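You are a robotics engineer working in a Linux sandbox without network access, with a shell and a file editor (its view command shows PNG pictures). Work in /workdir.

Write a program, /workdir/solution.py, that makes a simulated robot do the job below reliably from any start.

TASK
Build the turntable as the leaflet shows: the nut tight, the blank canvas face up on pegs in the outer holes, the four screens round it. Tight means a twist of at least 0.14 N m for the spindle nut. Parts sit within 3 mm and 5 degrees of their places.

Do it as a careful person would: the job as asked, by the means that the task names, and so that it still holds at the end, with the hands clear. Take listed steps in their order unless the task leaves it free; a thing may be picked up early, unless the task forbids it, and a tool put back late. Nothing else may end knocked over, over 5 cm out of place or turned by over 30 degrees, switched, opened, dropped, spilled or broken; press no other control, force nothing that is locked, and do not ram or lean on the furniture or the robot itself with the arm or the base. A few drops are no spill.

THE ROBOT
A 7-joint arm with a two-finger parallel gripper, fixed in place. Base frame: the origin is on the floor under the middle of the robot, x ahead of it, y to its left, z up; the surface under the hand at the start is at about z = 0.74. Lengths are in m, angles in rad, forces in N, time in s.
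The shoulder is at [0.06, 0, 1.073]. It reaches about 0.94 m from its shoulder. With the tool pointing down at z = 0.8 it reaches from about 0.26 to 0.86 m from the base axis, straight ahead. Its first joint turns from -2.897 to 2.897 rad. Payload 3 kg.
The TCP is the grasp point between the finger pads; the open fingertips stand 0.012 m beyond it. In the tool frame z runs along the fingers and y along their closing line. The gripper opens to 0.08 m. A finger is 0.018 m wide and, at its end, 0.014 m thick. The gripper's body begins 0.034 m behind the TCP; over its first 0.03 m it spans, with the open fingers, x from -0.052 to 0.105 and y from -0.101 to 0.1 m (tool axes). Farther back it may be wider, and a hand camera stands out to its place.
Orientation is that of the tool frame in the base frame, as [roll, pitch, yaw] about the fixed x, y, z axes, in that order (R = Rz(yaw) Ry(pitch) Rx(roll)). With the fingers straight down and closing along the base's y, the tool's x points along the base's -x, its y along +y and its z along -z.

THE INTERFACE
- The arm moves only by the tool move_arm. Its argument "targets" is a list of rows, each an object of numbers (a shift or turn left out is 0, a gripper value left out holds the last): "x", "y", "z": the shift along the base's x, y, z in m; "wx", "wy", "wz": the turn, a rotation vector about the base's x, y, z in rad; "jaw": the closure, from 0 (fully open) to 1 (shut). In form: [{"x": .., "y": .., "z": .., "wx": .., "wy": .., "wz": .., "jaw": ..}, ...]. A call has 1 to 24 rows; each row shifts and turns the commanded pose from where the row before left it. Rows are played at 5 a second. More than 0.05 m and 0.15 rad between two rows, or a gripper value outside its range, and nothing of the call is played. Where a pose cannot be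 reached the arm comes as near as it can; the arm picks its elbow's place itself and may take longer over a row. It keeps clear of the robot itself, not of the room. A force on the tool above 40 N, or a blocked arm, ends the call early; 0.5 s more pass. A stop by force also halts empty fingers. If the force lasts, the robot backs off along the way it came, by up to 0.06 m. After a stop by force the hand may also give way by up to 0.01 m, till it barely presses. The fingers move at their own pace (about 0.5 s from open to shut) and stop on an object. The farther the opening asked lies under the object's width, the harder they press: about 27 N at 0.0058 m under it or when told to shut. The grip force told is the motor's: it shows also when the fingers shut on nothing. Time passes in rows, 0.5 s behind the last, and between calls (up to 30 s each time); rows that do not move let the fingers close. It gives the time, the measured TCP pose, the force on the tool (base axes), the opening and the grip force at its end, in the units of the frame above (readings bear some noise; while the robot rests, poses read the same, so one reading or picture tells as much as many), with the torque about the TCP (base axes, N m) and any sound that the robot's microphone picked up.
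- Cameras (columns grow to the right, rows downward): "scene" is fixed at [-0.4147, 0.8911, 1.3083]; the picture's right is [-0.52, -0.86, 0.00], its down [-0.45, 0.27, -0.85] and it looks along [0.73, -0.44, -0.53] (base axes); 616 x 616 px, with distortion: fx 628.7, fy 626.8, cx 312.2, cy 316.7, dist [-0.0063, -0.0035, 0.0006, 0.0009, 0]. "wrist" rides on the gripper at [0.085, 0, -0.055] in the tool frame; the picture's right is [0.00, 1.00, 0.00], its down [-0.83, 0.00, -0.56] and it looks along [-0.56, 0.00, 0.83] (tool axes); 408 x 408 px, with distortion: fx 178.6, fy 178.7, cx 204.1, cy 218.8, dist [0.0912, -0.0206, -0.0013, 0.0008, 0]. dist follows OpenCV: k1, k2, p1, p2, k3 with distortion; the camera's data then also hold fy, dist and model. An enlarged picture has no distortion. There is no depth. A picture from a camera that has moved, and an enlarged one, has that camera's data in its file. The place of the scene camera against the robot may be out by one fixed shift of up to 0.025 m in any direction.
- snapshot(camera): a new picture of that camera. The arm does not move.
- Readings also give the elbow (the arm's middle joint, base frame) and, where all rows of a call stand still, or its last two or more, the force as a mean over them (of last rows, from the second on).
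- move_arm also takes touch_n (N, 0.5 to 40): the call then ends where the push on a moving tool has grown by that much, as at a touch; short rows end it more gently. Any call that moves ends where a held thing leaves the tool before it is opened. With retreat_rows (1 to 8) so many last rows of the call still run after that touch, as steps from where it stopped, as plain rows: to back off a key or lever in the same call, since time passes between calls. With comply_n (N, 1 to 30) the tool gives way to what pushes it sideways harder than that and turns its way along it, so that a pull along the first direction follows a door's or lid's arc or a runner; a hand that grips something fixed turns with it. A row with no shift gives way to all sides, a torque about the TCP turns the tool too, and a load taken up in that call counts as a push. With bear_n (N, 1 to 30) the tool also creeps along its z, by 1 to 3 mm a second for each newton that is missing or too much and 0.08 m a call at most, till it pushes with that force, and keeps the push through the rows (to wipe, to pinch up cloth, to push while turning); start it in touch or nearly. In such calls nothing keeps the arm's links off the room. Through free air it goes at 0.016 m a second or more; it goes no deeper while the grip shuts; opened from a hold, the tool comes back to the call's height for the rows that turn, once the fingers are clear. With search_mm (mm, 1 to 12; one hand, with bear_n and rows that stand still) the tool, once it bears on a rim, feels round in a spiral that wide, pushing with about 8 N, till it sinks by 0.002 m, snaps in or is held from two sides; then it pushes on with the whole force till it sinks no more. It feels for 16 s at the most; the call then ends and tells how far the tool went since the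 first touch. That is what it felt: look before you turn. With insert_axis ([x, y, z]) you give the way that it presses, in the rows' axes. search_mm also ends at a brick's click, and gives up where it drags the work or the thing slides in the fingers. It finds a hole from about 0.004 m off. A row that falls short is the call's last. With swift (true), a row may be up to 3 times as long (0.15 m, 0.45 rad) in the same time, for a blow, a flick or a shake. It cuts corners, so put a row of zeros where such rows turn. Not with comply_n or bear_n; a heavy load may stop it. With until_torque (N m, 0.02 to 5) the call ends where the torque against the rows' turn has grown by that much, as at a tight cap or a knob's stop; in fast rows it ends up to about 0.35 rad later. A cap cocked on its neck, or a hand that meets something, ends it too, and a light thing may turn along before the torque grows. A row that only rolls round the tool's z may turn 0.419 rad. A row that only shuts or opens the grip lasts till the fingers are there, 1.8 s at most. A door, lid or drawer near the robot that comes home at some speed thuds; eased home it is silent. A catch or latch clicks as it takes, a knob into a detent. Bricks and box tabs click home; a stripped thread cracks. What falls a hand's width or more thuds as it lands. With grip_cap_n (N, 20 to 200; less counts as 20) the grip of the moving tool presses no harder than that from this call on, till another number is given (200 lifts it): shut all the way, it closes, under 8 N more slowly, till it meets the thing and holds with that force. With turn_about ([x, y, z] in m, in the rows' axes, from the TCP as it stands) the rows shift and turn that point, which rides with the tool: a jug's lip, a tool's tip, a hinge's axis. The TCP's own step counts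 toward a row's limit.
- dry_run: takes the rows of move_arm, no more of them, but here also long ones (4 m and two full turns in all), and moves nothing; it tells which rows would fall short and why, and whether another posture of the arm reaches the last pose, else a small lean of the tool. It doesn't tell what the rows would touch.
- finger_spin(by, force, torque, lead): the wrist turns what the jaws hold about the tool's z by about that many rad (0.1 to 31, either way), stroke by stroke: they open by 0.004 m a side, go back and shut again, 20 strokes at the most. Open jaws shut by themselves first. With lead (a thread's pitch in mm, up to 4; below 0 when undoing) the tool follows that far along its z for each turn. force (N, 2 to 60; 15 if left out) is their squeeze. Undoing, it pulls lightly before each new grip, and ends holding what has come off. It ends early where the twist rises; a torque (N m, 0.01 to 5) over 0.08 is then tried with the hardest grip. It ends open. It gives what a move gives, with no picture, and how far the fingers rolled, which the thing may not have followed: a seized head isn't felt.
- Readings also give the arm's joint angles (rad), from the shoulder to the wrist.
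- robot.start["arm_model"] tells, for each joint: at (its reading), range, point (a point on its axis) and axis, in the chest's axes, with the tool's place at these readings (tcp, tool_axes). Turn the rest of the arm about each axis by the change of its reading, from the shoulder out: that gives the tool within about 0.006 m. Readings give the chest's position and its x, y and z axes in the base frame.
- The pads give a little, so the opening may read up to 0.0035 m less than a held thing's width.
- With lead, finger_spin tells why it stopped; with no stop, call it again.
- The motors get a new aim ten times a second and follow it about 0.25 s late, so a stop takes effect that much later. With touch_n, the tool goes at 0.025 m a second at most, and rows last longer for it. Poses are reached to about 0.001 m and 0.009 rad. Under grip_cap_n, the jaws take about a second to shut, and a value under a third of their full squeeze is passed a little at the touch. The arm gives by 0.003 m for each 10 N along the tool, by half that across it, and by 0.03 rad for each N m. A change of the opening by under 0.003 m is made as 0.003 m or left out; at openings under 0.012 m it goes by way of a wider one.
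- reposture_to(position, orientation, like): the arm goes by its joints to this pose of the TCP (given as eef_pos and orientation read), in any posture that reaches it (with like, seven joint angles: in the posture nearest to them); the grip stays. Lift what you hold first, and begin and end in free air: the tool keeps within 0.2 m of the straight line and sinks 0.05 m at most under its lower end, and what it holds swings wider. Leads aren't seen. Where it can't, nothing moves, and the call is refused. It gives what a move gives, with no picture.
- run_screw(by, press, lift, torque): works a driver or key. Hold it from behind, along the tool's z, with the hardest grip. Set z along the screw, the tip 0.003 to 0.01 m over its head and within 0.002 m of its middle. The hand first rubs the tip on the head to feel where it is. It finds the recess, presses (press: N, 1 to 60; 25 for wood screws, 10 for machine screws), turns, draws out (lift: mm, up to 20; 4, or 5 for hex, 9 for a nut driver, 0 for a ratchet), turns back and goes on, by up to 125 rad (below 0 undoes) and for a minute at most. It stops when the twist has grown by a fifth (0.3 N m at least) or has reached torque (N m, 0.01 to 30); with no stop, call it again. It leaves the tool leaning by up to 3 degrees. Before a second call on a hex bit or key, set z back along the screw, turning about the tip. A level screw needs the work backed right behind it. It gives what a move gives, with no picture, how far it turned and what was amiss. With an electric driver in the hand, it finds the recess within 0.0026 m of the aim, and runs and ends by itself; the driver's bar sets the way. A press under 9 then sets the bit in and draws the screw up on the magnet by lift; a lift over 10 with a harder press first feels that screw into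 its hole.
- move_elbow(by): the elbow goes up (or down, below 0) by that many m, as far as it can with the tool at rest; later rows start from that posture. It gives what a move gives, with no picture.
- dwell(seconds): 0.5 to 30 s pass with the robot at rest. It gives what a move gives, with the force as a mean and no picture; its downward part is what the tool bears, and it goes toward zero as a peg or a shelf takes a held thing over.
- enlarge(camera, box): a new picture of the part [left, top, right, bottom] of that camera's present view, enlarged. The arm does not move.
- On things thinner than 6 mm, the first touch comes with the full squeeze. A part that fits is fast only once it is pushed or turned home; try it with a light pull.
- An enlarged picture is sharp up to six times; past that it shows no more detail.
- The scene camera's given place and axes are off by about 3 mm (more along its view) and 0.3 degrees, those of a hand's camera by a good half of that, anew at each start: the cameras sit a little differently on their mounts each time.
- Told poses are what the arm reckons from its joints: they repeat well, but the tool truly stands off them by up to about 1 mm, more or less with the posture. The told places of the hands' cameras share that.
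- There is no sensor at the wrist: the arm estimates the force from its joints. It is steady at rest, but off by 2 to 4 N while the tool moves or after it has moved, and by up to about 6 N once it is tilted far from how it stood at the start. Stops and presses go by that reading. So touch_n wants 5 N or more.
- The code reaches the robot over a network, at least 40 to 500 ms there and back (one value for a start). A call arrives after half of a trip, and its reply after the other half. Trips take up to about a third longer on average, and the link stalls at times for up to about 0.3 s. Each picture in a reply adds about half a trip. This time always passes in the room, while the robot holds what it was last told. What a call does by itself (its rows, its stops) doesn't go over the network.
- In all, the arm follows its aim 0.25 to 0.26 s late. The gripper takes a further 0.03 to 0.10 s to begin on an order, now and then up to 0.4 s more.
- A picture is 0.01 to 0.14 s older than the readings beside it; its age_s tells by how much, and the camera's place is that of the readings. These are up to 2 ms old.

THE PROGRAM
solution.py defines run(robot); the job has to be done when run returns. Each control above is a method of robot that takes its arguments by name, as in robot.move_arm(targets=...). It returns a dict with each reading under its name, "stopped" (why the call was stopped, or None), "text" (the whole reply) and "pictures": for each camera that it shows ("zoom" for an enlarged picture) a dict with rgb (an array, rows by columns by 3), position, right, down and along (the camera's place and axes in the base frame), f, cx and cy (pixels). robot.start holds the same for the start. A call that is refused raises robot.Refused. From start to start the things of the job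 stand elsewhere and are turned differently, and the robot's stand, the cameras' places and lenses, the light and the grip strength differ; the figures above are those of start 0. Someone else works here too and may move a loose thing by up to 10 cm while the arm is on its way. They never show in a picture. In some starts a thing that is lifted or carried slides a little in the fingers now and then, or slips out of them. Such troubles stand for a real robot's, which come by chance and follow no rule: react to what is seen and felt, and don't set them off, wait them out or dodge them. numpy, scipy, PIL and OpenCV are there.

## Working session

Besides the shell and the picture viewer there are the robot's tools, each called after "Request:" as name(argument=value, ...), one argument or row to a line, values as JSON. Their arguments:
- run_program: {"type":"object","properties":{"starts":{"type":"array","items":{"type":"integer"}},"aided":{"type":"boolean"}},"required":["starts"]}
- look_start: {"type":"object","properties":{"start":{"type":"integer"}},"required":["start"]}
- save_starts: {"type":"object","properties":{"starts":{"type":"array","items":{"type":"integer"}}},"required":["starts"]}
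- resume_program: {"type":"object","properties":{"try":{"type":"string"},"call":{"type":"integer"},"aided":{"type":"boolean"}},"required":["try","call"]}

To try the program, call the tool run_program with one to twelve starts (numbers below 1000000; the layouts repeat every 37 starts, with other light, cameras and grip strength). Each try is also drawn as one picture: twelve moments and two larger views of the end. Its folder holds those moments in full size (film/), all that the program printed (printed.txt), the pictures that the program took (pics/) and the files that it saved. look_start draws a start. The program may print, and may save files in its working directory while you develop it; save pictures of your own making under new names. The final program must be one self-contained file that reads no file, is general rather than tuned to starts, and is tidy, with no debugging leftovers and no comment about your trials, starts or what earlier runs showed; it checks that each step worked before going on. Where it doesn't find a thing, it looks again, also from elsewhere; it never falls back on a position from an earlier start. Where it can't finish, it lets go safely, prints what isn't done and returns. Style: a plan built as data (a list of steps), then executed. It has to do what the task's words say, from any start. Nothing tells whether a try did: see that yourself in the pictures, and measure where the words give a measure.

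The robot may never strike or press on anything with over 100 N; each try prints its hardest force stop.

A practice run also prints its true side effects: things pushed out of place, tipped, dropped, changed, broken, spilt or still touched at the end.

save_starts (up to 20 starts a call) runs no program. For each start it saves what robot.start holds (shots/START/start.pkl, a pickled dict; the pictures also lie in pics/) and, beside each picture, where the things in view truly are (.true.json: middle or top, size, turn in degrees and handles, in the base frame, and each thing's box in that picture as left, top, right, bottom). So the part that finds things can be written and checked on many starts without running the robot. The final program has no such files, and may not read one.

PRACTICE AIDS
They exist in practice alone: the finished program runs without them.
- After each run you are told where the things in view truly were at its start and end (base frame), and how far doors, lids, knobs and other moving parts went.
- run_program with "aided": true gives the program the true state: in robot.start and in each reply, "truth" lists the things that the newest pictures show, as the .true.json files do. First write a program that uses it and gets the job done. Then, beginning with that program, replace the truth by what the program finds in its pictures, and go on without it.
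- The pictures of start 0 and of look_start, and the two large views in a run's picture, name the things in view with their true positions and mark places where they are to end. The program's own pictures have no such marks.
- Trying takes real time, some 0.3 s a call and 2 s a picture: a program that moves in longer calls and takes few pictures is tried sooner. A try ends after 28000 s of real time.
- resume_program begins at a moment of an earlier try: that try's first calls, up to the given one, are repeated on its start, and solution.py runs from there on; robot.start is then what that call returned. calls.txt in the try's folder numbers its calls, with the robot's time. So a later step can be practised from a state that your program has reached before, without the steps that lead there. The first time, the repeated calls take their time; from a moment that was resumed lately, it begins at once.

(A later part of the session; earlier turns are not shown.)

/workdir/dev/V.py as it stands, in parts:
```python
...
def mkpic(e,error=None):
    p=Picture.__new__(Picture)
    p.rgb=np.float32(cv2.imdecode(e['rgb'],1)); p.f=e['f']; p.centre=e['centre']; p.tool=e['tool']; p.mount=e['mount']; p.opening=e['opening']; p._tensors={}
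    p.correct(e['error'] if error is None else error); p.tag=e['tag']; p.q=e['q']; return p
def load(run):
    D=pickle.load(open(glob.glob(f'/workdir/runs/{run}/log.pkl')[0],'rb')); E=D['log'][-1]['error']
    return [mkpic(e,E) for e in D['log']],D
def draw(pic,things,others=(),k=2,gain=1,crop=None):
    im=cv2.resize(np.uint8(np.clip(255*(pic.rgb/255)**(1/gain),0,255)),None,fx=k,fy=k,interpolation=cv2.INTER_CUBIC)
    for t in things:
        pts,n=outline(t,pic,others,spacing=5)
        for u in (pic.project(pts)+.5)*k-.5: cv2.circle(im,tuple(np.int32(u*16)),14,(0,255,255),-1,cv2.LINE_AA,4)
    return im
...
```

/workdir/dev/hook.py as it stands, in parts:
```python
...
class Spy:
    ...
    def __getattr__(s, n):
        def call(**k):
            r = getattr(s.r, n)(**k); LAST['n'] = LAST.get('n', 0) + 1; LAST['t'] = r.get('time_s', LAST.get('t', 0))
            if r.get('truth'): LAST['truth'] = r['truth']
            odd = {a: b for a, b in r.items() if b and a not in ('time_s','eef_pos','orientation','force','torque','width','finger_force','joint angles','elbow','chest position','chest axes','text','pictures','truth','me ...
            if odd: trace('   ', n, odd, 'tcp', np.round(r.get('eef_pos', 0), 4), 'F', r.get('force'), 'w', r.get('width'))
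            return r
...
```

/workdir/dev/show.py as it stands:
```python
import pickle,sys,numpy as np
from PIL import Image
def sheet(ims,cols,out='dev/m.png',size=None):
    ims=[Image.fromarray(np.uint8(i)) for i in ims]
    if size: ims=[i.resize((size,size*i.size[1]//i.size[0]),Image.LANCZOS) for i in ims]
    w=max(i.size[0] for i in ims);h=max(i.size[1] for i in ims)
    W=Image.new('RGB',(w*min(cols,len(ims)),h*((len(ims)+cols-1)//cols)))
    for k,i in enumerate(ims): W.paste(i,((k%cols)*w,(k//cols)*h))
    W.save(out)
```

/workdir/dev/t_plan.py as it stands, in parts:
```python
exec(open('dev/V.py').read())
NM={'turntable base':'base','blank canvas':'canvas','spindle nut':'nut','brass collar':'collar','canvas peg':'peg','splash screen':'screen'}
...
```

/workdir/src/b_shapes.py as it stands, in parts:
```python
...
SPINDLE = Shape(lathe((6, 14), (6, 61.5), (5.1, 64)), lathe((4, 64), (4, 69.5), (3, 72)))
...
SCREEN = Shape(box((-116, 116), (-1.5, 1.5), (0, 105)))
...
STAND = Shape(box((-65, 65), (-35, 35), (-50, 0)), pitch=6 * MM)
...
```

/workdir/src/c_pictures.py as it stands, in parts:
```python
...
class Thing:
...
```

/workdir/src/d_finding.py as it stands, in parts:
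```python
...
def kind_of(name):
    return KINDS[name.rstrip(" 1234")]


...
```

```bash
cd /workdir && wc -l src/* && cut -c1-230 runs/017_start20/trace.txt | grep -v check_neigh | head -50; cat > dev/fits.py <<'EOF'
# usage: fits.py run pic... : draws the fits that used these pictures last
exec(open('dev/V.py').read())
D=pickle.load(open(glob.glob(f'runs/{sys.argv[1]}*/log.pkl')[0],'rb')); ims=[]
SH=lambda n:{'spindle':SPINDLE,'stand':STAND,'screen':SCREEN}.get(n.rstrip(' 1234')) or kind_of(n).shape
for n in map(int,sys.argv[2:]):
    p=mkpic(D['log'][n]); F=[f for f in D['fits'] if f['pics'][-1]==n] or [f for f in D['fits'] if n in f['pics']]
    im=draw(p,[Thing(f['name'],SH(f['name']),f['pose']) for f in F],[Thing(a,SH(a),b) for f in F[:1] for a,b in f['others']] if len(F)==1 else [],gain=1.2)
    cv2.putText(im,f"{n} "+' '.join(f"{f['name']} {f['share']:.2f}" for f in F[:2]),(8,28),0,.9,(255,255,0),2); ims.append(im)
sheet(ims,min(4,len(ims)) if len(ims)!=6 else 3,size=450 if len(ims)>3 and len(ims)!=6 else 560)
EOF
```

```text
   85 src/a_head.py
  122 src/b_shapes.py
  184 src/c_pictures.py
  229 src/d_finding.py
  172 src/e_arm.py
  156 src/f_planning.py
  255 src/g_handling.py
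  130 src/h_building.py
   30 src/z_run.py
 1363 total
   1.8 c2     move_arm {"joints allow a turn about the tool's z of": [1.222, -5.76]} tcp [0.1628 0.366  1.006 ] F [0.0, 0.0, 0.0] w 0.0302
   2.8 c3     move_arm {"joints allow a turn about the tool's z of": [1.222, -5.76]} tcp [0.1628 0.366  1.006 ] F [0.0, 0.0, 0.0] w 0.0302
   5.1 c6     move_arm {"joints allow a turn about the tool's z of": [1.222, -5.76]} tcp [0.1628 0.366  1.006 ] F [0.1, -0.1, 0.0] w 0.08
   6.1 c7     move_arm {"joints allow a turn about the tool's z of": [1.222, -5.76]} tcp [0.1628 0.366  1.006 ] F [0.0, -0.1, 0.0] w 0.08
  11.9 c12     move_arm {"joints allow a turn about the tool's z of": [2.269, -3.84]} tcp [0.0204 0.4478 1.1948] F [0.9, -0.8, 1.2] w 0.08
  17.3 c20     move_arm {"joints allow a turn about the tool's z of": [2.269, -3.84]} tcp [0.3376 0.3545 1.195 ] F [-1.1, 0.6, 1.3] w 0.08
  23.5 c28     move_arm {"joints allow a turn about the tool's z of": [2.269, -3.84]} tcp [0.5044 0.0711 1.1944] F [-1.3, -0.9, 1.5] w 0.08
  29.1 c36     move_arm {"joints allow a turn about the tool's z of": [2.269, -3.84]} tcp [ 0.4332 -0.2514  1.1949] F [-1.6, -0.4, 1.8] w 0.08
  29.1 c42 look_over_table canvas[0.108 0.596] leaflet[0.38  0.674] holder[0.579 0.28 ] rack[-0.009  0.714] yellow arm[0.456 0.154] orange arm[0.65  0.066] hub[0.672 0.389] slide ring[0.409 0.265] nut[0.528 0.041] collar[0.509 0.1
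  48.3 c45     move_arm {"joints allow a turn about the tool's z of": [1.745, -3.84]} tcp [0.2737 0.4041 0.9301] F [-1.3, -0.6, 1.7] w 0.08
  48.3 c49 measure_base base p31 sh 0.79 d [ 0.3  0.4 -0.1] [-0.  0.  0.] at [0.2733 0.4048 0.7398] | true-est [-0.3  0.2  3.7] tilt 0
  52.2 c50     move_arm {"joints allow a turn about the tool's z of": [1.745, -3.84]} tcp [0.2737 0.404  0.9301] F [-1.4, -0.7, 1.7] w 0.0539
  54.4 c53 take slide ring p33 sh 0.76 d [-0.   0.4  0.6] [-0. -0. -0.] at [0.4094 0.2653 0.7406] | true-est [ 0.6 -0.3 -0.6] tilt 0
  56.9 c54     move_arm {"joints allow a turn about the tool's z of": [2.793, -4.538]} tcp [0.4096 0.2652 0.7998] F [-0.5, -0.1, -0.1] w 0.0539
  56.9 c55 take slide ring p34 sh 0.16 d [-1.2 -2.2  0.1] [ 0. -0. -0.] at [0.4082 0.2631 0.7407] | true-est [ 47.8 -31.1  -0.7] tilt 0
  56.9 c55 !! take the slide ring is not where it was
  59.7 c56     move_arm {"joints allow a turn about the tool's z of": [1.92, -4.538]} tcp [0.4092 0.2649 0.8602] F [-0.7, 0.3, 0.8] w 0.0539
  64.6 c58     move_arm {"joints allow a turn about the tool's z of": [2.094, -3.84]} tcp [ 0.4333 -0.2513  1.195 ] F [1.3, 0.0, 1.6] w 0.0539
  70.4 c66     move_arm {"joints allow a turn about the tool's z of": [2.094, -3.84]} tcp [0.5046 0.0703 1.1947] F [0.1, 0.6, 0.6] w 0.0539
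  76.6 c74     move_arm {"joints allow a turn about the tool's z of": [2.269, -3.84]} tcp [0.3372 0.3543 1.1948] F [0.6, 0.4, 2.2] w 0.0539
  82.5 c82     move_arm {"joints allow a turn about the tool's z of": [2.269, -3.84]} tcp [0.0211 0.4481 1.1953] F [-0.2, -1.3, 0.9] w 0.0539
  82.5 c88 look_over_table leaflet[0.38  0.674] holder[0.579 0.28 ] rack[-0.009  0.714] stand[0.108 0.596] canvas[0.108 0.596] yellow arm[0.456 0.154] orange arm[0.65  0.066] hub[0.672 0.389] slide ring[0.456 0.231] nut[0.528 0.04
  94.1 c89     move_arm {"joints allow a turn about the tool's z of": [2.269, -3.84]} tcp [0.0211 0.4481 1.1953] F [-0.3, -1.2, 0.9] w 0.0539
  98.3 c93 take slide ring p60 sh 0.76 d [0.2 0.1 0.4] [ 0.  0. -0.] at [0.4559 0.231  0.7407] | true-est [ 0.1  1.  -0.7] tilt 0
 100.8 c94     move_arm {"joints allow a turn about the tool's z of": [4.363, -2.793]} tcp [0.4558 0.2308 0.7995] F [0.8, -0.7, 1.4] w 0.0539
 100.8 c95 take slide ring p61 sh 0.70 d [-0.   0.1 -0.2] [-0. -0. -0.] at [0.4559 0.2311 0.7405] | true-est [ 0.1  0.9 -0.5] tilt 0
 102.6 c96     move_arm {"joints allow a turn about the tool's z of": [4.363, -2.967]} tcp [0.4563 0.2313 0.7687] F [-0.7, -1.4, 0.5] w 0.0539
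 103.9 c97     move_arm {"joints allow a turn about the tool's z of": [4.363, -2.967]} tcp [0.4566 0.2314 0.7698] F [-0.6, -1.7, -0.3] w 0.0539
 105.0 c98     move_arm {"joints allow a turn about the tool's z of": [4.363, -2.967]} tcp [0.4555 0.2309 0.7696] F [-0.8, -0.9, 0.5] w 0.0539
 106.2 c99     move_arm {"joints allow a turn about the tool's z of": [4.363, -2.967]} tcp [0.4556 0.2309 0.7696] F [-0.8, -0.8, 0.4] w 0.0539
 107.8 c100     move_arm {"joints allow a turn about the tool's z of": [4.363, -2.967]} tcp [0.4564 0.2318 0.7547] F [-1.5, -0.8, 1.3] w 0.0539
 108.9 c101     move_arm {"joints allow a turn about the tool's z of": [4.538, -2.967]} tcp [0.456  0.2304 0.7549] F [-1.1, -0.4, 1.6] w 0.0539
 110.1 c102     move_arm {"joints allow a turn about the tool's z of": [4.363, -2.967]} tcp [0.4553 0.2318 0.7539] F [-1.3, -0.7, 2.1] w 0.0539
 111.2 c103     move_arm {"joints allow a turn about the tool's z of": [4.363, -2.967]} tcp [0.456  0.2305 0.7548] F [0.1, -0.4, 0.6] w 0.0539
 112.6 c104     move_arm {"joints allow a turn about the tool's z of": [4.363, -2.967]} tcp [0.4559 0.2305 0.7547] F [0.2, -0.3, 0.7] w 0.0409
 114.4 c105     move_arm {"joints allow a turn about the tool's z of": [4.363, -2.793]} tcp [0.4561 0.2306 0.7842] F [-1.7, 0.9, 0.3] w 0.0409
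 114.4 c105 take slide ring lean 0 cost 0.5 w 0.0409
 119.8 c108     move_arm {"joints allow a turn about the tool's z of": [1.745, -4.014]} tcp [0.2729 0.4047 0.8652] F [-1.6, -0.3, 0.6] w 0.0409
 119.8 c109 see_load slide ring p62 sh 0.70 d [-0.4  0.2  0.5] [ 0.1  0.5 -0. ] at [0.2737 0.4058 0.8504] | true-est [-0.8 -0.8  0.6] tilt 0
 119.8 c110 aim spindle p63 sh 0.57 d [0.2 0.3 0.2] [-0. -0. -0.] at [0.2735 0.4051 0.7401] 
 122.2 c111     move_arm {"joints allow a turn about the tool's z of": [2.443, -4.712]} tcp [0.2721 0.4044 0.8371] F [-2.3, -0.6, 1.6] w 0.0409
 122.2 c112 see_load slide ring p64 sh 0.74 d [ 0.1  0.  -0.1] [0.1 0.1 0. ] at [0.2729 0.4052 0.8225] | true-est [ 0.1 -0.3 -0.5] tilt 1
 122.2 c113 aim spindle p65 sh 0.56 d [-0.2 -0.  -0. ] [-0. -0. -0.] at [0.2732 0.4051 0.74  ] 
 124.4 c114     move_arm {"joints allow a turn about the tool's z of": [2.443, -4.712]} tcp [0.2729 0.4035 0.8302] F [-0.7, 0.0, 1.7] w 0.0409
 125.5 c115     move_arm {"joints allow a turn about the tool's z of": [2.443, -4.712]} tcp [0.2723 0.4047 0.8291] F [-1.5, -0.1, 2.1] w 0.0409
 126.7 c116     move_arm {"joints allow a turn about the tool's z of": [2.443, -4.712]} tcp [0.2727 0.4044 0.8301] F [-0.7, -0.9, 1.7] w 0.0409
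 127.8 c117     move_arm {"joints allow a turn about the tool's z of": [2.443, -4.712]} tcp [0.2725 0.4043 0.8291] F [-0.6, -1.3, 2.3] w 0.0409
 131.0 c118     move_arm {"joints allow a turn about the tool's z of": [2.443, -4.712]} tcp [0.2729 0.4044 0.787 ] F [0.0, 0.0, 2.9] w 0.0409
 131.0 c118 lower left -0.6
 132.3 c119     move_arm {"joints allow a turn about the tool's z of": [2.443, -4.712]} tcp [0.2729 0.4045 0.7872] F [-0.2, 0.3, 1.9] w 0.0539
```

```bash
cd /workdir && sed -i "s/'mean force','mean torque')/'mean force','mean torque',\"joints allow a turn about the tool's z of\")/" dev/hook.py && grep -v "joints allow" runs/017_start20/trace.txt | cut -c1-200 | sed -n 14,32p; grep -v "joints allow" runs/017_start17/trace.txt | cut -c1-200 | sed -n 2,34p | grep -v check_n
```

```text
 100.8 c95 take slide ring p61 sh 0.70 d [-0.   0.1 -0.2] [-0. -0. -0.] at [0.4559 0.2311 0.7405] | true-est [ 0.1  0.9 -0.5] tilt 0
 114.4 c105 take slide ring lean 0 cost 0.5 w 0.0409
 119.8 c109 see_load slide ring p62 sh 0.70 d [-0.4  0.2  0.5] [ 0.1  0.5 -0. ] at [0.2737 0.4058 0.8504] | true-est [-0.8 -0.8  0.6] tilt 0
 119.8 c110 aim spindle p63 sh 0.57 d [0.2 0.3 0.2] [-0. -0. -0.] at [0.2735 0.4051 0.7401] 
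 122.2 c112 see_load slide ring p64 sh 0.74 d [ 0.1  0.  -0.1] [0.1 0.1 0. ] at [0.2729 0.4052 0.8225] | true-est [ 0.1 -0.3 -0.5] tilt 1
 122.2 c113 aim spindle p65 sh 0.56 d [-0.2 -0.  -0. ] [-0. -0. -0.] at [0.2732 0.4051 0.74  ] 
 131.0 c118 lower left -0.6
 135.3 c122 confirm slide ring p66 sh 0.86 d [-0.3 -0.2  0.6] [ 0.  -0.2  0. ] at [0.2729 0.4048 0.7547] | true-est [ 0.1  0.2 -0.7] tilt 0
 142.9 c126 check_neighbours peg 4 p67 sh 0.82 d [-0.1  1.1 -0. ] [-0.  0.  0.] at [0.5857 0.4465 0.7628] | true-est [ 0.3  0.5 -0.4] tilt 0
 142.9 c127 take hub p68 sh 0.62 d [0.1 0.6 0.6] [-0.  0.  0.] at [0.672  0.3891 0.7404] | true-est [-0.   0.9 -0.4] tilt 0
 145.4 c129 take hub p69 sh 0.61 d [-0.2  0.  -0.3] [-0. -0. -0.] at [0.6718 0.3891 0.7401] | true-est [ 0.2  0.9 -0.1] tilt 0
 155.8 c136 take hub lean 0 cost 0.5 w 0.0571
 162.9 c141 see_load hub p70 sh 0.69 d [ 0.3  0.3 -0.2] [-0.1  0.1 -0.1] at [0.2733 0.4051 0.852 ] | true-est [-0.3  0.   0. ] tilt 0
 162.9 c142 aim spindle p71 sh 0.67 d [0.1 0.  0.1] [-0. -0. -0.] at [0.2733 0.4051 0.7401] 
 165.3 c144 see_load hub p72 sh 0.70 d [ 0.1  0.  -0. ] [ 0.  0. -0.] at [0.2732 0.4049 0.8219] | true-est [-0.1 -0.   0.1] tilt 0
 165.3 c145 aim spindle p73 sh 0.69 d [-0.4 -0.1  0. ] [-0. -0.  0.] at [0.2729 0.405  0.7401] 
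 174.5 c150 lower left -0.0
 178.8 c154 confirm hub p74 sh 0.69 d [0.3 0.4 0.4] [-0.1  0.1 -0.1] at [0.2731 0.4054 0.7666] | true-est [-0.1 -0.4 -0.6] tilt 0
 185.9 c159 check_neighbours nut p75 sh 0.60 d [ 0.   1.1 -0. ] [0. 0. 0.] at [0.5279 0.042  0.7401] | true-est [ 0.1 -0.   0.4] tilt 0
  46.1 c48 measure_base base p31 sh 0.76 d [ 0.6 -0.8 -0.4] [ 0.   0.  -0.2] at [0.3207 0.3916 0.7401] | true-est [-0.7 -0.6  3.4] tilt 0
  51.7 c52 take slide ring p33 sh 0.72 d [ 1.3 -1.2  0.1] [ 0.  0. -0.] at [0.6171 0.1141 0.7399] | true-est [-1.1 -0.1  0.1] tilt 0
  54.9 c54 take slide ring p34 sh 0.61 d [ 0.1 -0.2 -0.4] [0. 0. 0.] at [0.6172 0.1139 0.7395] | true-est [-1.2  0.1  0.5] tilt 0
  68.3 c64 take slide ring lean 0 cost 0.2 w 0.04
  73.2 c68 see_load slide ring p35 sh 0.70 d [ 1.6 -0.3 -1.2] [0.1 0.5 0. ] at [0.3203 0.3897 0.8529] | true-est [-0.4  0.3 -0.9] tilt 0
  73.2 c69 aim spindle p36 sh 0.59 d [ 0.1 -0.6  0.2] [-0.  0.  0.] at [0.3208 0.391  0.7403] 
  76.8 c72 see_load slide ring p37 sh 0.67 d [-0.1 -0.   0. ] [-0.  -0.1  0. ] at [0.3211 0.3905 0.8232] | true-est [-0.1  0.5 -0.2] tilt 1
  76.8 c73 aim spindle p38 sh 0.60 d [-0.1 -0.   0.1] [-0. -0.  0.] at [0.3207 0.391  0.7404] 
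  85.5 c78 lower left 0.0
  89.7 c82 confirm slide ring p39 sh 0.83 d [-0.2 -0.7  0.5] [ 0.2 -0.3 -0. ] at [0.3204 0.3902 0.7549] | true-est [-0.4  0.8 -0.9] tilt 0
  97.1 c88 take hub p41 sh 0.57 d [-0.1 -0.9  0.7] [0.  0.  0.2] at [0.6734 0.3365 0.7405] | true-est [-0.4 -0.5 -0.5] tilt 0
  99.5 c90 take hub p42 sh 0.57 d [ 0.1 -0.2 -0.1] [0. 0. 0.] at [0.6735 0.3363 0.7404] | true-est [-0.5 -0.3 -0.4] tilt 0
 112.3 c99 take hub lean 0 cost 0.3 w 0.0571
 115.9 c102 see_load hub p43 sh 0.63 d [ 0.2 -0.1 -0.1] [-0.  -0.1 -0.2] at [0.3214 0.3904 0.8525] | true-est [-0.4  0.6 -0.5] tilt 0
 115.9 c103 aim spindle p44 sh 0.63 d [-0.4 -0.2  0.1] [0. 0. 0.] at [0.3203 0.3908 0.7405] 
 118.3 c105 see_load hub p45 sh 0.63 d [ 0.1 -0.  -0. ] [-0.  0. -0.] at [0.3203 0.3908 0.823 ] | true-est [-0.3  0.3 -1. ] tilt 0
 118.3 c106 aim spindle p46 sh 0.79 d [ 0.1 -0.2 -0. ] [ 0.  0. -0.] at [0.3204 0.3906 0.7405] 
 127.4 c111 lower left 0.2
 131.9 c115 confirm hub p47 sh 0.63 d [0.  0.  0.4] [ 0.1  0.  -0.1] at [0.3204 0.3906 0.7669] | true-est [-0.4  0.4 -0.9] tilt 0
 143.8 c123 take yellow arm p49 sh 0.70 d [-0.9 -0.9  0.4] [-0.  0.  0.] at [0.453  0.1775 0.74  ] | true-est [ 0.  -0.5  0. ] tilt 0
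```

```bash
cd /workdir && for s in 20 17; do grep -v "joints allow" runs/017_start$s/trace.txt | cut -c1-200 | grep -A8 "take yellow arm lean"; done; cat > dev/t.py <<'EOF'
import pickle
for s in (20,17): print(len(pickle.load(open(f'runs/017_start{s}/log.pkl','rb'))['log']))
EOF
python dev/t.py; python dev/fits.py 017_start17 41 43 46 47 49 50 51 52
```

```text
 199.7 c170 take yellow arm lean -12 cost 0.4 w 0.0235
 203.2 c173 see_load yellow arm p78 sh 0.73 d [ 0.1 -0.5  0. ] [-0.1 -0.   0.1] at [0.2732 0.4047 0.8522] | true-est [ 0.8  0.2 -0.2] tilt 0
 203.2 c174 aim spindle p79 sh 0.00 d [-3. -3.  0.] [0. 0. 0.] at [0.2699 0.402  0.7401] 
 203.2 c174 Traceback (most recent call last):
  File "solution.py", line 1421, in run
    try: _run(Spy(robot))
         ~~~~^^^^^^^^^^^^
  File "solution.py", line 1356, in run
    builder.recover(attempt - 1)
 159.9 c135 take yellow arm lean 0 cost 1.2 w 0.0234
 164.7 c139 see_load yellow arm p51 sh 0.69 d [ 0.2 -0.  -0.1] [ 0.   0.1 -0.2] at [0.3197 0.3903 0.8523] | true-est [ 0.2 -0.3 -0.3] tilt 0
 164.7 c140 aim spindle p52 sh 0.00 d [-3. -3.  0.] [0. 0. 0.] at [0.3174 0.3876 0.7405] 
 164.7 c140 Traceback (most recent call last):
  File "solution.py", line 1421, in run
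    try: _run(Spy(robot))
         ~~~~^^^^^^^^^^^^
  File "solution.py", line 1356, in run
    builder.recover(attempt - 1)
80
53
```

View /workdir/dev/m.png

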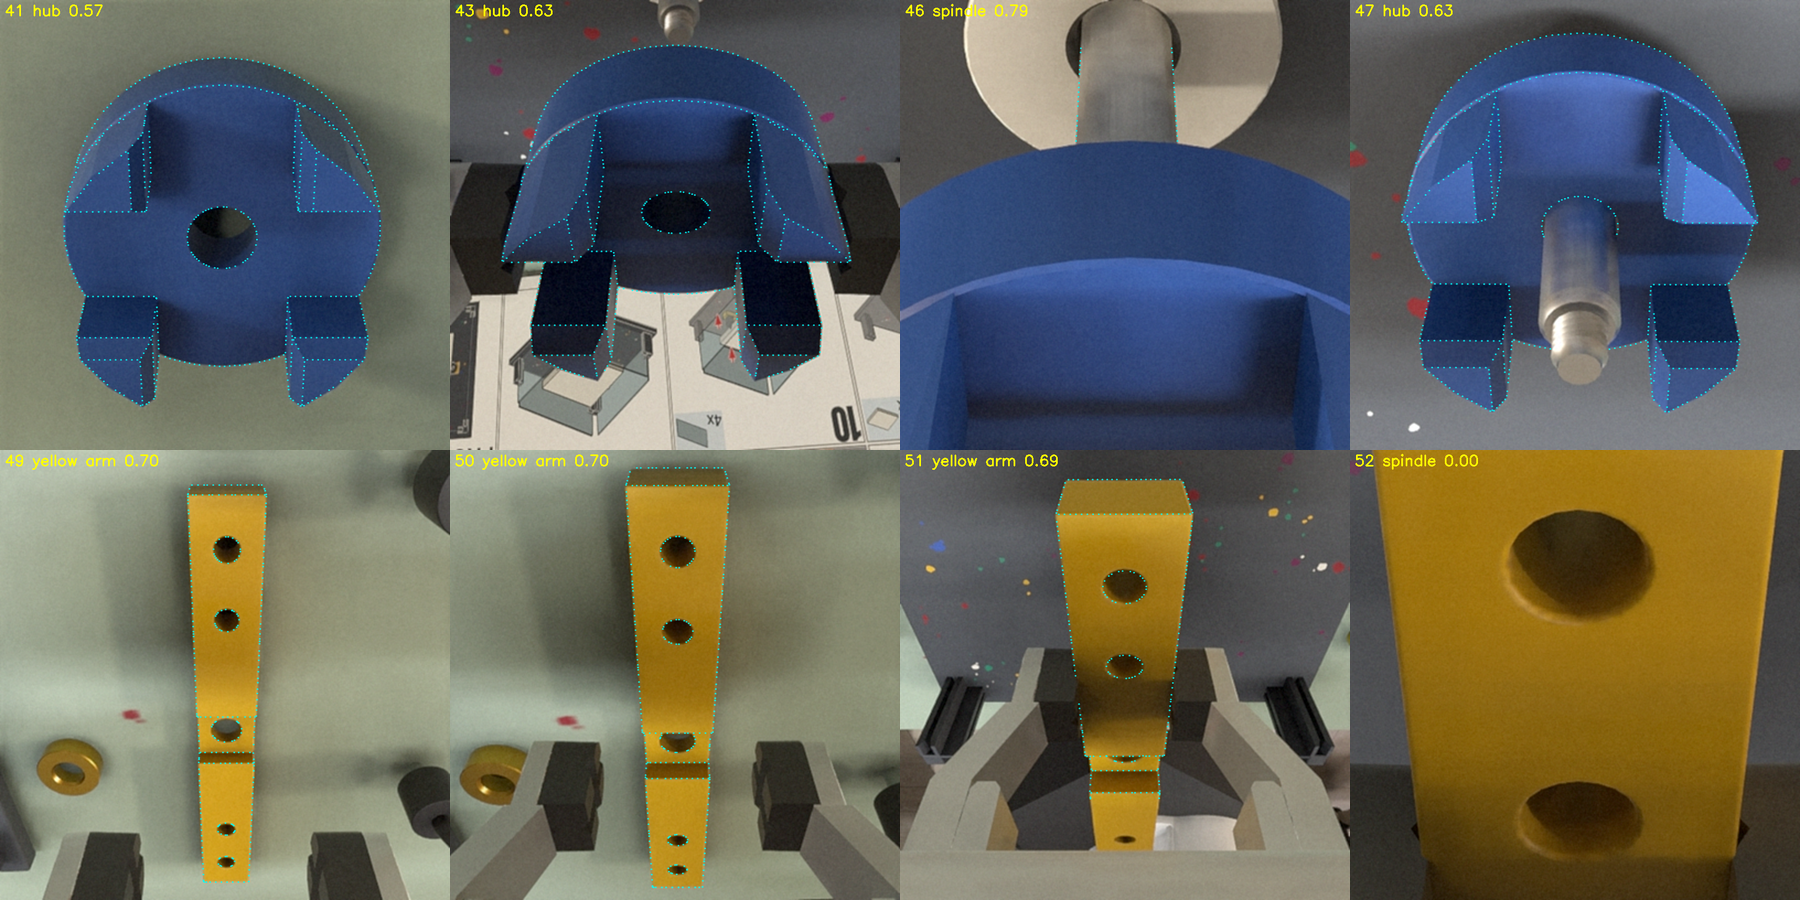

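```bash
cd /workdir && ls && wc -l src/*.py dev/*.py && cat src/a_head.py src/b_shapes.py src/c_pictures.py
```

```text
__pycache__
dev
pics
runs
shots
solution.py
src
start0
    85 src/a_head.py
   122 src/b_shapes.py
   184 src/c_pictures.py
   229 src/d_finding.py
   172 src/e_arm.py
   156 src/f_planning.py
   255 src/g_handling.py
   130 src/h_building.py
    30 src/z_run.py
    85 dev/L.py
    24 dev/V.py
    25 dev/blob.py
    24 dev/e1.py
    25 dev/e2.py
    24 dev/e3.py
    33 dev/e4.py
    26 dev/e5.py
    32 dev/e6.py
    44 dev/e7.py
    37 dev/e8.py
    10 dev/e9.py
    25 dev/f1.py
     9 dev/fits.py
    63 dev/hook.py
    30 dev/kin.py
    56 dev/lib0.py
    10 dev/meas.py
    11 dev/mont.py
    23 dev/plot.py
    38 dev/shapefit.py
     9 dev/show.py
     2 dev/t.py
    21 dev/t1.py
     7 dev/t2.py
     9 dev/t3.py
    16 dev/t4.py
    21 dev/t5.py
    30 dev/t6.py
    28 dev/t_find.py
    42 dev/t_plan.py
     6 dev/tab.py
  2208 total
"""Builds the pouring turntable from its loose parts, guided by the wrist camera."""
import itertools
from dataclasses import dataclass, field

import cv2
import numpy as np
from scipy.spatial import ConvexHull, cKDTree
from scipy.spatial.transform import Rotation

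MM = 0.001
DEG = np.pi / 180
TABLE = 0.74
UP = np.array([0.0, 0.0, 1.0])


class Trouble(Exception):
    """A step did not have the effect that it should have."""


# ---------------------------------------------------------------- poses (4 x 4 matrices)

def shift(x=0.0, y=0.0, z=0.0):
    T = np.eye(4)
    T[:3, 3] = x, y, z
    return T


def turn(x=0.0, y=0.0, z=0.0):
    T = np.eye(4)
    T[:3, :3] = cv2.Rodrigues(np.array([x, y, z], float))[0]
    return T


def twist(six):
    return shift(*six[:3]) @ turn(*six[3:])


def untwist(T):
    return np.r_[T[:3, 3], Rotation.from_matrix(T[:3, :3]).as_rotvec()]


def inv(T):
    out = np.eye(4)
    out[:3, :3] = T[:3, :3].T
    out[:3, 3] = -T[:3, :3].T @ T[:3, 3]
    return out


def carry(T, points):
    return np.asarray(points) @ T[:3, :3].T + T[:3, 3]


def at(T):
    return T[:3, 3].copy()


def moved_to(T, point):
    out = T.copy()
    out[:3, 3] = point
    return out


def yaw_of(T):
    return np.arctan2(T[1, 0], T[0, 0])


def flat(x, y, z, yaw=0.0):
    return shift(x, y, z) @ turn(z=yaw)


def wrap(angle, period=2 * np.pi):
    return (angle + period / 2) % period - period / 2


def unit(v):
    return v / np.maximum(np.linalg.norm(v, axis=-1, keepdims=True), 1e-12)


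def grid(*axes):
    return np.stack(np.meshgrid(*axes, indexing="ij"), -1).reshape(-1, len(axes))


def pointing_down(point, heading, lean=0.0):
    """The tool with its camera looking along heading; lean swings the fingers that way."""
    return flat(*point, heading) @ turn(y=np.pi - lean)


# ---------------------------------------------------------------- shapes (sizes in mm)

def box(x, y, z):
    return grid(x, y, z) * MM


def lathe(*profile, centre=(0, 0), sides=36):
    """A convex solid of revolution from (radius, height) pairs."""
    a = np.arange(sides) * 2 * np.pi / sides
    return np.array([(centre[0] + r * c, centre[1] + r * s, z)
                     for r, z in profile for c, s in zip(np.cos(a), np.sin(a))]) * MM


def rim(radius, z, centre=(0, 0)):
    """The mouth of a hole, as a disc without thickness."""
    return lathe((radius, z - 0.01), (radius, z + 0.01), centre=centre)


def all_round(*solids):
    return [carry(turn(z=k * np.pi / 2), s) for k in range(4) for s in solids]


class Shape:
    """A union of convex solids, with points along its edges and over its skin."""

    def __init__(self, *solids, marks=(), pitch=3 * MM):
        self.planes, self.balls, edges, skin = [], [], [], []
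        for n, corners in enumerate([*solids, *marks]):
            hull = ConvexHull(corners)
            edges += self._edges(hull, pitch / 3)
            if n < len(solids):
                self.planes.append(np.unique(hull.equations.round(6), axis=0))
                middle = (corners.min(0) + corners.max(0)) / 2
                self.balls.append((middle, np.linalg.norm(corners - middle, axis=1).max()))
                skin += [self._fill(*corners[face], max(pitch, hull.area ** 0.5 / 40)) for face in hull.simplices]
        self.solids, self.corners = solids, np.concatenate(solids)
        self.points, self.runs, self.faces_a, self.faces_b = np.concatenate(edges, 1)
        self.sharp = (self.faces_a * self.faces_b).sum(1) < np.cos(25 * DEG)
        skin = np.concatenate([self.points[self.sharp], *skin])
        self.skin = skin[np.unique(np.round(skin / pitch * 1.2), axis=0, return_index=True)[1]]

    @staticmethod
    def _edges(hull, pitch):
        found, normals = [], hull.equations[:, :3]
        for face, (corners, others) in enumerate(zip(hull.simplices, hull.neighbors)):
            for k, other in enumerate(others):
                if other > face and normals[face] @ normals[other] < 0.9999:
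                    a, b = hull.points[np.delete(corners, k)]
                    count = int(np.ceil(np.linalg.norm(b - a) / pitch - 0.05))
                    points = a + np.outer((np.arange(count) + 0.5) / max(count, 1), b - a)
                    found.append(np.stack(np.broadcast_arrays(points, unit(b - a), normals[face], normals[other])))
        return found

    @staticmethod
    def _fill(a, b, c, pitch):
        steps = [np.linspace(0, 1, 2 + int(np.linalg.norm(end - a) / pitch)) for end in (b, c)]
        s = grid(*steps)
        return a + s[s.sum(1) < 1.001] @ [b - a, c - a]

    def hides(self, points, eye, shrink=0.2 * MM):
        """Which of the points lie behind or inside the shape, seen from eye (shape's frame)."""
        hidden = np.zeros(len(points), bool)
        rays = eye - points
        for planes, (middle, radius) in zip(self.planes, self.balls):
            near = np.flatnonzero(~hidden & (np.linalg.norm(np.cross(unit(rays), middle - points), axis=1) < radius))
            height = points[near] @ planes[:, :3].T + planes[:, 3] + shrink
            rate = rays[near] @ planes[:, :3].T + 1e-12
            reach = -height / rate
            enter = np.where(rate < 0, reach, 0).max(1, initial=0)
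            leave = np.where(rate > 0, reach, 1).min(1, initial=1)
            hidden[near] = enter < leave
        return hidden


def finger(side):
    """The pad, tip and shank of a shut finger as the camera sees them, in the tool's frame."""
    pad, tip = box((-8.8, 8.8), (0.05, 9.5), (-5.7, 9.45)), box((-8.8, 8.8), (9.5, 14.45), (-5.7, 9.5))
    shank = np.r_[box((-9, 9), (8, 15.5), (-5.7,)), box((-10.5, 10.5), (15, 26.5), (-23, -36))]
    return [solid * (1, side, 1) for solid in (pad, tip, shank)]


def post():
    """A corner post of the base: its core and the flared walls of its two slots."""
    walls = [np.r_[box((106.2, 118.2), (back, slot), (14, 59.3)), box((106.2, 118.2), (back, mouth), (64,))]
             for back, slot, mouth in ((118.2, 122.25, 120.4), (130.15, 126.1, 128.05))]
    return [box((118.3, 129.9), (118.3, 129.9), (14, 63.8)), *walls, *[wall[:, [1, 0, 2]] for wall in walls]]


def lug():
    foot = [(12.5, 12.5), (26, 12.5), (12.5, 26), (20.3, 20.3)]
    top = [(14.5, 14.5), (25, 14.5), (14.5, 25), (20.3, 20.3)]
    return np.array([(*p, z) for ring, z in ((foot, 14), (foot, 28), (top, 32)) for p in ring]) * MM


def bar(notch):
    """An arm of the cross, with the heights between which its middle is solid."""
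    halves = [box(ends, (-11.9, 11.9), (0, 14)) for ends in ((-97, -12.5), (12.5, 97))]
    holes = [rim(4.35, 14, (x, 0)) for x in (-80, -55, 55, 80)]
    return Shape(*halves, box((-12.5, 12.5), (-11.9, 11.9), notch), marks=[*holes, rim(6.55, notch[1])])


FINGERS = {side: Shape(*finger(side)) for side in (-1, 1)}
PALM = Shape(box((-32, 32), (-102, 102), (-125, -34)), pitch=20 * MM)
SPINDLE = Shape(lathe((6, 14), (6, 61.5), (5.1, 64)), lathe((4, 64), (4, 69.5), (3, 72)))
BASE = Shape(box((-140, 140), (-140, 140), (1, 13)), *all_round(*post()))
RING = Shape(lathe((20.9, 0), (20.9, 12)), marks=[rim(7.6, 12)])
HUB = Shape(lathe((28.9, 0), (28.9, 14)), *all_round(lug()), marks=[rim(6.4, 14)])
YELLOW, ORANGE = bar((0, 7)), bar((7, 14))
COLLAR = Shape(lathe((13.8, 0), (13.8, 9)), marks=[rim(7.5, 9)])
NUT = Shape(lathe((14.4, 3), (14.4, 15)), lathe((8, 0), (8, 3)), marks=[rim(4.1, 15)])
PEG = Shape(lathe((11.95, -9.9), (11.95, 10)), lathe((2.55, -23), (4.05, -19.5), (4.05, -9.9)),
            lathe((4, 10), (4, 14.4), (1.25, 24.2)))
PEG_BODY = Shape(lathe((11.95, -9.9), (11.95, 10)))
CANVAS = Shape(box((-75, 75), (-75, 75), (0, 17)))
SCREEN = Shape(box((-116, 116), (-1.5, 1.5), (0, 105)))
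HOLDER = Shape(box((-111, 111), (-21, 21), (0, 4)), box((-97, 97), (-12, 12), (4, 22)))
HOLDER_HOLES = grid((-81, -27, 27, 81), (0,), (22,)) * MM
STAND = Shape(box((-65, 65), (-35, 35), (-50, 0)), pitch=6 * MM)
RACK = Shape(*[box((-116, 116), (y - 1.5, y + 1.5), (0, 105)) for y in (-47.5, -17, 17, 47.5)], pitch=6 * MM)
LEAFLET = Shape(np.r_[box((-200, 200), (0, 180), (0,)), box((-200, 200), (150,), (260,))], pitch=9 * MM)


# ---------------------------------------------------------------- pictures and fits

@dataclass(eq=False)
class Thing:
    name: str
    shape: Shape
    pose: np.ndarray


def camera_pose(data):
    T = np.eye(4)
    T[:3] = np.transpose([data["right"], data["down"], data["along"], data["position"]])
    T[:3, :3] = Rotation.from_matrix(T[:3, :3]).as_matrix()
    return T


class Picture:
    """An undistorted wrist picture with the tool's pose and the camera's mounting error."""

    def __init__(self, data, mount, opening, error):
        self.rgb = np.float32(data["rgb"])
        self.f, self.centre = data["f"], np.array([data["cx"], data["cy"]]) - 0.5
        self.tool, self.mount, self.opening = camera_pose(data) @ inv(mount), mount, opening
        self.correct(error)
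        self._tensors = {}

    def correct(self, error):
        self.camera = self.tool @ error @ self.mount
        self.eye = at(self.camera)

    def hand(self):
        fingers = [Thing("finger", shape, self.tool @ shift(y=side * self.opening / 2)) for side, shape in FINGERS.items()]
        return [Thing("palm", PALM, self.tool), *fingers]

    def project(self, points):
        local = (points - self.eye) @ self.camera[:3, :3]
        return self.centre + self.f * local[..., :2] / np.maximum(local[..., 2:], 1e-4)

    def on_level(self, pixels, z):
        rays = np.c_[(pixels - self.centre) / self.f, np.ones(len(pixels))] @ self.camera[:3, :3].T
        return self.eye + rays * ((z - self.eye[2]) / np.minimum(rays[:, 2:], -1e-3))

    def holds(self, pixels, margin=2):
        return ((pixels >= margin) & (pixels <= len(self.rgb) - 1 - margin)).all(-1)

    def sees(self, points, things=(), hand=True):
        seen = self.holds(self.project(points))
        for thing in [*self.hand() * hand, *things]:
            back, left = inv(thing.pose), np.flatnonzero(seen)
            seen[left] = ~thing.shape.hides(carry(back, points[left]), carry(back, self.eye))
        return seen

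    def motion(self, points, frame):
        """Pixels moved by the points for a small shift and turn along the axes of frame."""
        axes = frame[:3, :3].T
        ways = np.concatenate([np.broadcast_to(axes, (len(points), 3, 3)),
                               np.cross(axes, (points - at(frame))[:, None])], 1)
        return (self.project(points[:, None] + 1e-5 * ways) - self.project(points)[:, None]) / 1e-5

    def tensor(self, blur):
        """Edge strength by direction (cosine and sine of twice its angle), 1 for a clear edge."""
        if blur not in self._tensors:
            smooth = cv2.GaussianBlur(self.rgb, (0, 0), 1.0)
            gx, gy = (cv2.Sobel(smooth, -1, *d, scale=1 / 8) for d in ((1, 0), (0, 1)))
            parts = np.dstack([(gx * gx - gy * gy).sum(2), 2 * (gx * gy).sum(2), (gx * gx + gy * gy).sum(2)])
            floor = 8 * np.percentile(parts[..., 2], 40) + 1.0
            local = cv2.GaussianBlur(parts[..., 2], (0, 0), 1.5)
            strength = parts[..., :2] / (0.6 * parts[..., 2] + 0.4 * local + floor)[..., None]
            self._tensors[blur] = cv2.GaussianBlur(strength, (0, 0), blur) * max(1, blur / 1.6)
        return self._tensors[blur]


def sample(image, pixels):
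    pixels = np.float32(pixels)
    return cv2.remap(image, pixels[..., 0], pixels[..., 1], cv2.INTER_LINEAR, borderMode=cv2.BORDER_REPLICATE)


def outline(thing, picture, others=(), spacing=4, hand=True):
    """The visible edge points of a thing, and the edges' normals in the picture."""
    shape = thing.shape
    to_eye = carry(inv(thing.pose), picture.eye) - shape.points
    front_a, front_b = (to_eye * shape.faces_a).sum(1) > 0, (to_eye * shape.faces_b).sum(1) > 0
    index = np.flatnonzero((front_a != front_b) | (front_a & shape.sharp))
    points = carry(thing.pose, shape.points[index])
    pixels = picture.project(points)
    along = unit(picture.project(carry(thing.pose, shape.points[index] + 1e-4 * shape.runs[index])) - pixels)
    keep = np.flatnonzero(picture.holds(pixels))
    keep = keep[picture.sees(points[keep], [thing, *others], hand)]
    cells = np.c_[pixels[keep] // spacing, np.abs(along[keep, 0]) > 0.7]
    keep = keep[np.unique(cells, axis=0, return_index=True)[1]]
    return points[keep], along[keep, ::-1] * (1, -1)


def edge_offsets(picture, points, normals, reach):
    """How far along its normal the nearest clear edge lies from each point, and its weight."""
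    steps = np.arange(-reach - 2, reach + 2.1, 0.5)
    lines = picture.project(points)[:, None] + steps[:, None] * normals[:, None]
    aside = (normals[:, ::-1] * (1, -1))[:, None]
    profile = sum(sample(picture.rgb, lines + k * aside) for k in (-1.5, -0.5, 0.5, 1.5)) / 4
    profile = cv2.GaussianBlur(profile, (9, 1), 1.4)
    slope = np.linalg.norm(profile[:, 2:] - profile[:, :-2], axis=2)
    steps, before, middle, after = steps[2:-2], slope[:, :-2], slope[:, 1:-1], slope[:, 2:]
    clear = middle ** 2 / (middle ** 2 + (2.5 * np.percentile(slope, 30) + 1) ** 2)
    merit = (middle >= before) * (middle > after) * clear * middle ** 0.5 * np.exp(-(steps / reach) ** 2)
    best = np.arange(len(points)), merit.argmax(1)
    bend = np.minimum(before[best] - 2 * middle[best] + after[best], -1e-6)
    offsets = steps[best[1]] + 0.25 * np.clip((before[best] - after[best]) / bend, -2, 2)
    return offsets, clear[best] ** 2 * (merit[best] > 0)


def measure(thing, picture, frame, reach, others=(), hand=True):
    """Equations that tie a small move of the thing to the edges near its outline."""
    points, normals = outline(thing, picture, others, hand=hand)
    if not len(points):
        return []
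    rows = (picture.motion(points, frame) * normals[:, None]).sum(2)
    return [(rows, *edge_offsets(picture, points, normals, reach))]


def scan(thing, pictures, moves, frame, others=(), blur=2.0, hand=True):
    """The share of the outline that lies on edges, for each small move (six numbers in frame)."""
    total, count = np.zeros(len(moves)), 0
    for picture in pictures:
        points, normals = outline(thing, picture, others, 4 + 2 * blur, hand)
        if len(points):
            pixels = picture.project(points) + np.tensordot(moves, picture.motion(points, frame), (1, 1))
            doubled = np.c_[normals[:, 0] ** 2 - normals[:, 1] ** 2, 2 * normals[:, 0] * normals[:, 1]]
            total += ((sample(picture.tensor(blur), pixels) * doubled).sum(2) * picture.holds(pixels, 0)).sum(1)
            count += len(points)
    return total / max(count, 1)


def solve(rows, offsets, weights, spread, strayed, tolerance):
    """A robust least-squares step, held back by the expected spread of each unknown."""
    step = np.zeros(len(spread))
    for scale in (2.0, 1.4, 1.0, 1.0):
        agree = weights / (1 + ((offsets - rows @ step) / (scale * tolerance)) ** 2) ** 2
        scaled = rows * spread
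        normal = scaled.T @ (scaled * agree[:, None]) / 4 + np.eye(len(spread))
        step = spread * np.linalg.solve(normal, scaled.T @ (agree * offsets) / 4 - strayed / spread)
    return step


def fit(thing, pictures, spread, others=(), axes=None, reaches=(6, 4, 3, 2, 2)):
    """Moves the thing onto its edges in the pictures; returns the share of them that agree.

    spread tells how far it may be off along and about the axes (those of the base by default).
    """
    spread, strayed, share = np.maximum(spread, 1e-7), np.zeros(6), 0.0
    for reach in reaches:
        frame = moved_to(np.eye(4) if axes is None else axes, at(thing.pose))
        found = sum((measure(thing, picture, frame, reach, others) for picture in pictures), [])
        if not found:
            return 0.0
        rows, offsets, weights = map(np.concatenate, zip(*found))
        step = solve(rows, offsets, weights, spread, strayed, reach / 2)
        strayed += step
        thing.pose = frame @ twist(step) @ inv(frame) @ thing.pose
        share = np.mean(weights * (np.abs(offsets - rows @ step) < 1.5))
    return share


def camera_error(pictures):
    """The camera's mounting error in the tool's frame, from pictures of the fingers."""
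    for picture in pictures:
        picture.correct(np.eye(4))
    frame, spread = shift(z=3 * MM), np.r_[[2 * MM] * 3, [0.002] * 3]
    moves = np.c_[grid(*[np.arange(-6, 6.1, 0.6) * MM] * 3), np.zeros((21 ** 3, 3))]
    scores = sum(scan(finger, [p], moves, p.tool, blur=3, hand=False) for p in pictures for finger in p.hand()[1:])
    strayed, steps = np.zeros(6), moves[scores.argmax()]
    hand = np.eye(4)
    for reach in (8, 6, 4, 3, 2, 2):
        strayed += steps
        hand = frame @ twist(steps) @ inv(frame) @ hand
        found = []
        for picture in pictures:
            picture.correct(inv(hand))
            for finger in picture.hand()[1:]:
                found += measure(finger, picture, picture.tool @ frame, reach, hand=False)
        rows, offsets, weights = map(np.concatenate, zip(*found))
        steps = solve(rows, offsets, weights, spread, strayed, reach / 2)
    return inv(hand), np.mean(weights * (np.abs(offsets) < 1.5))
```

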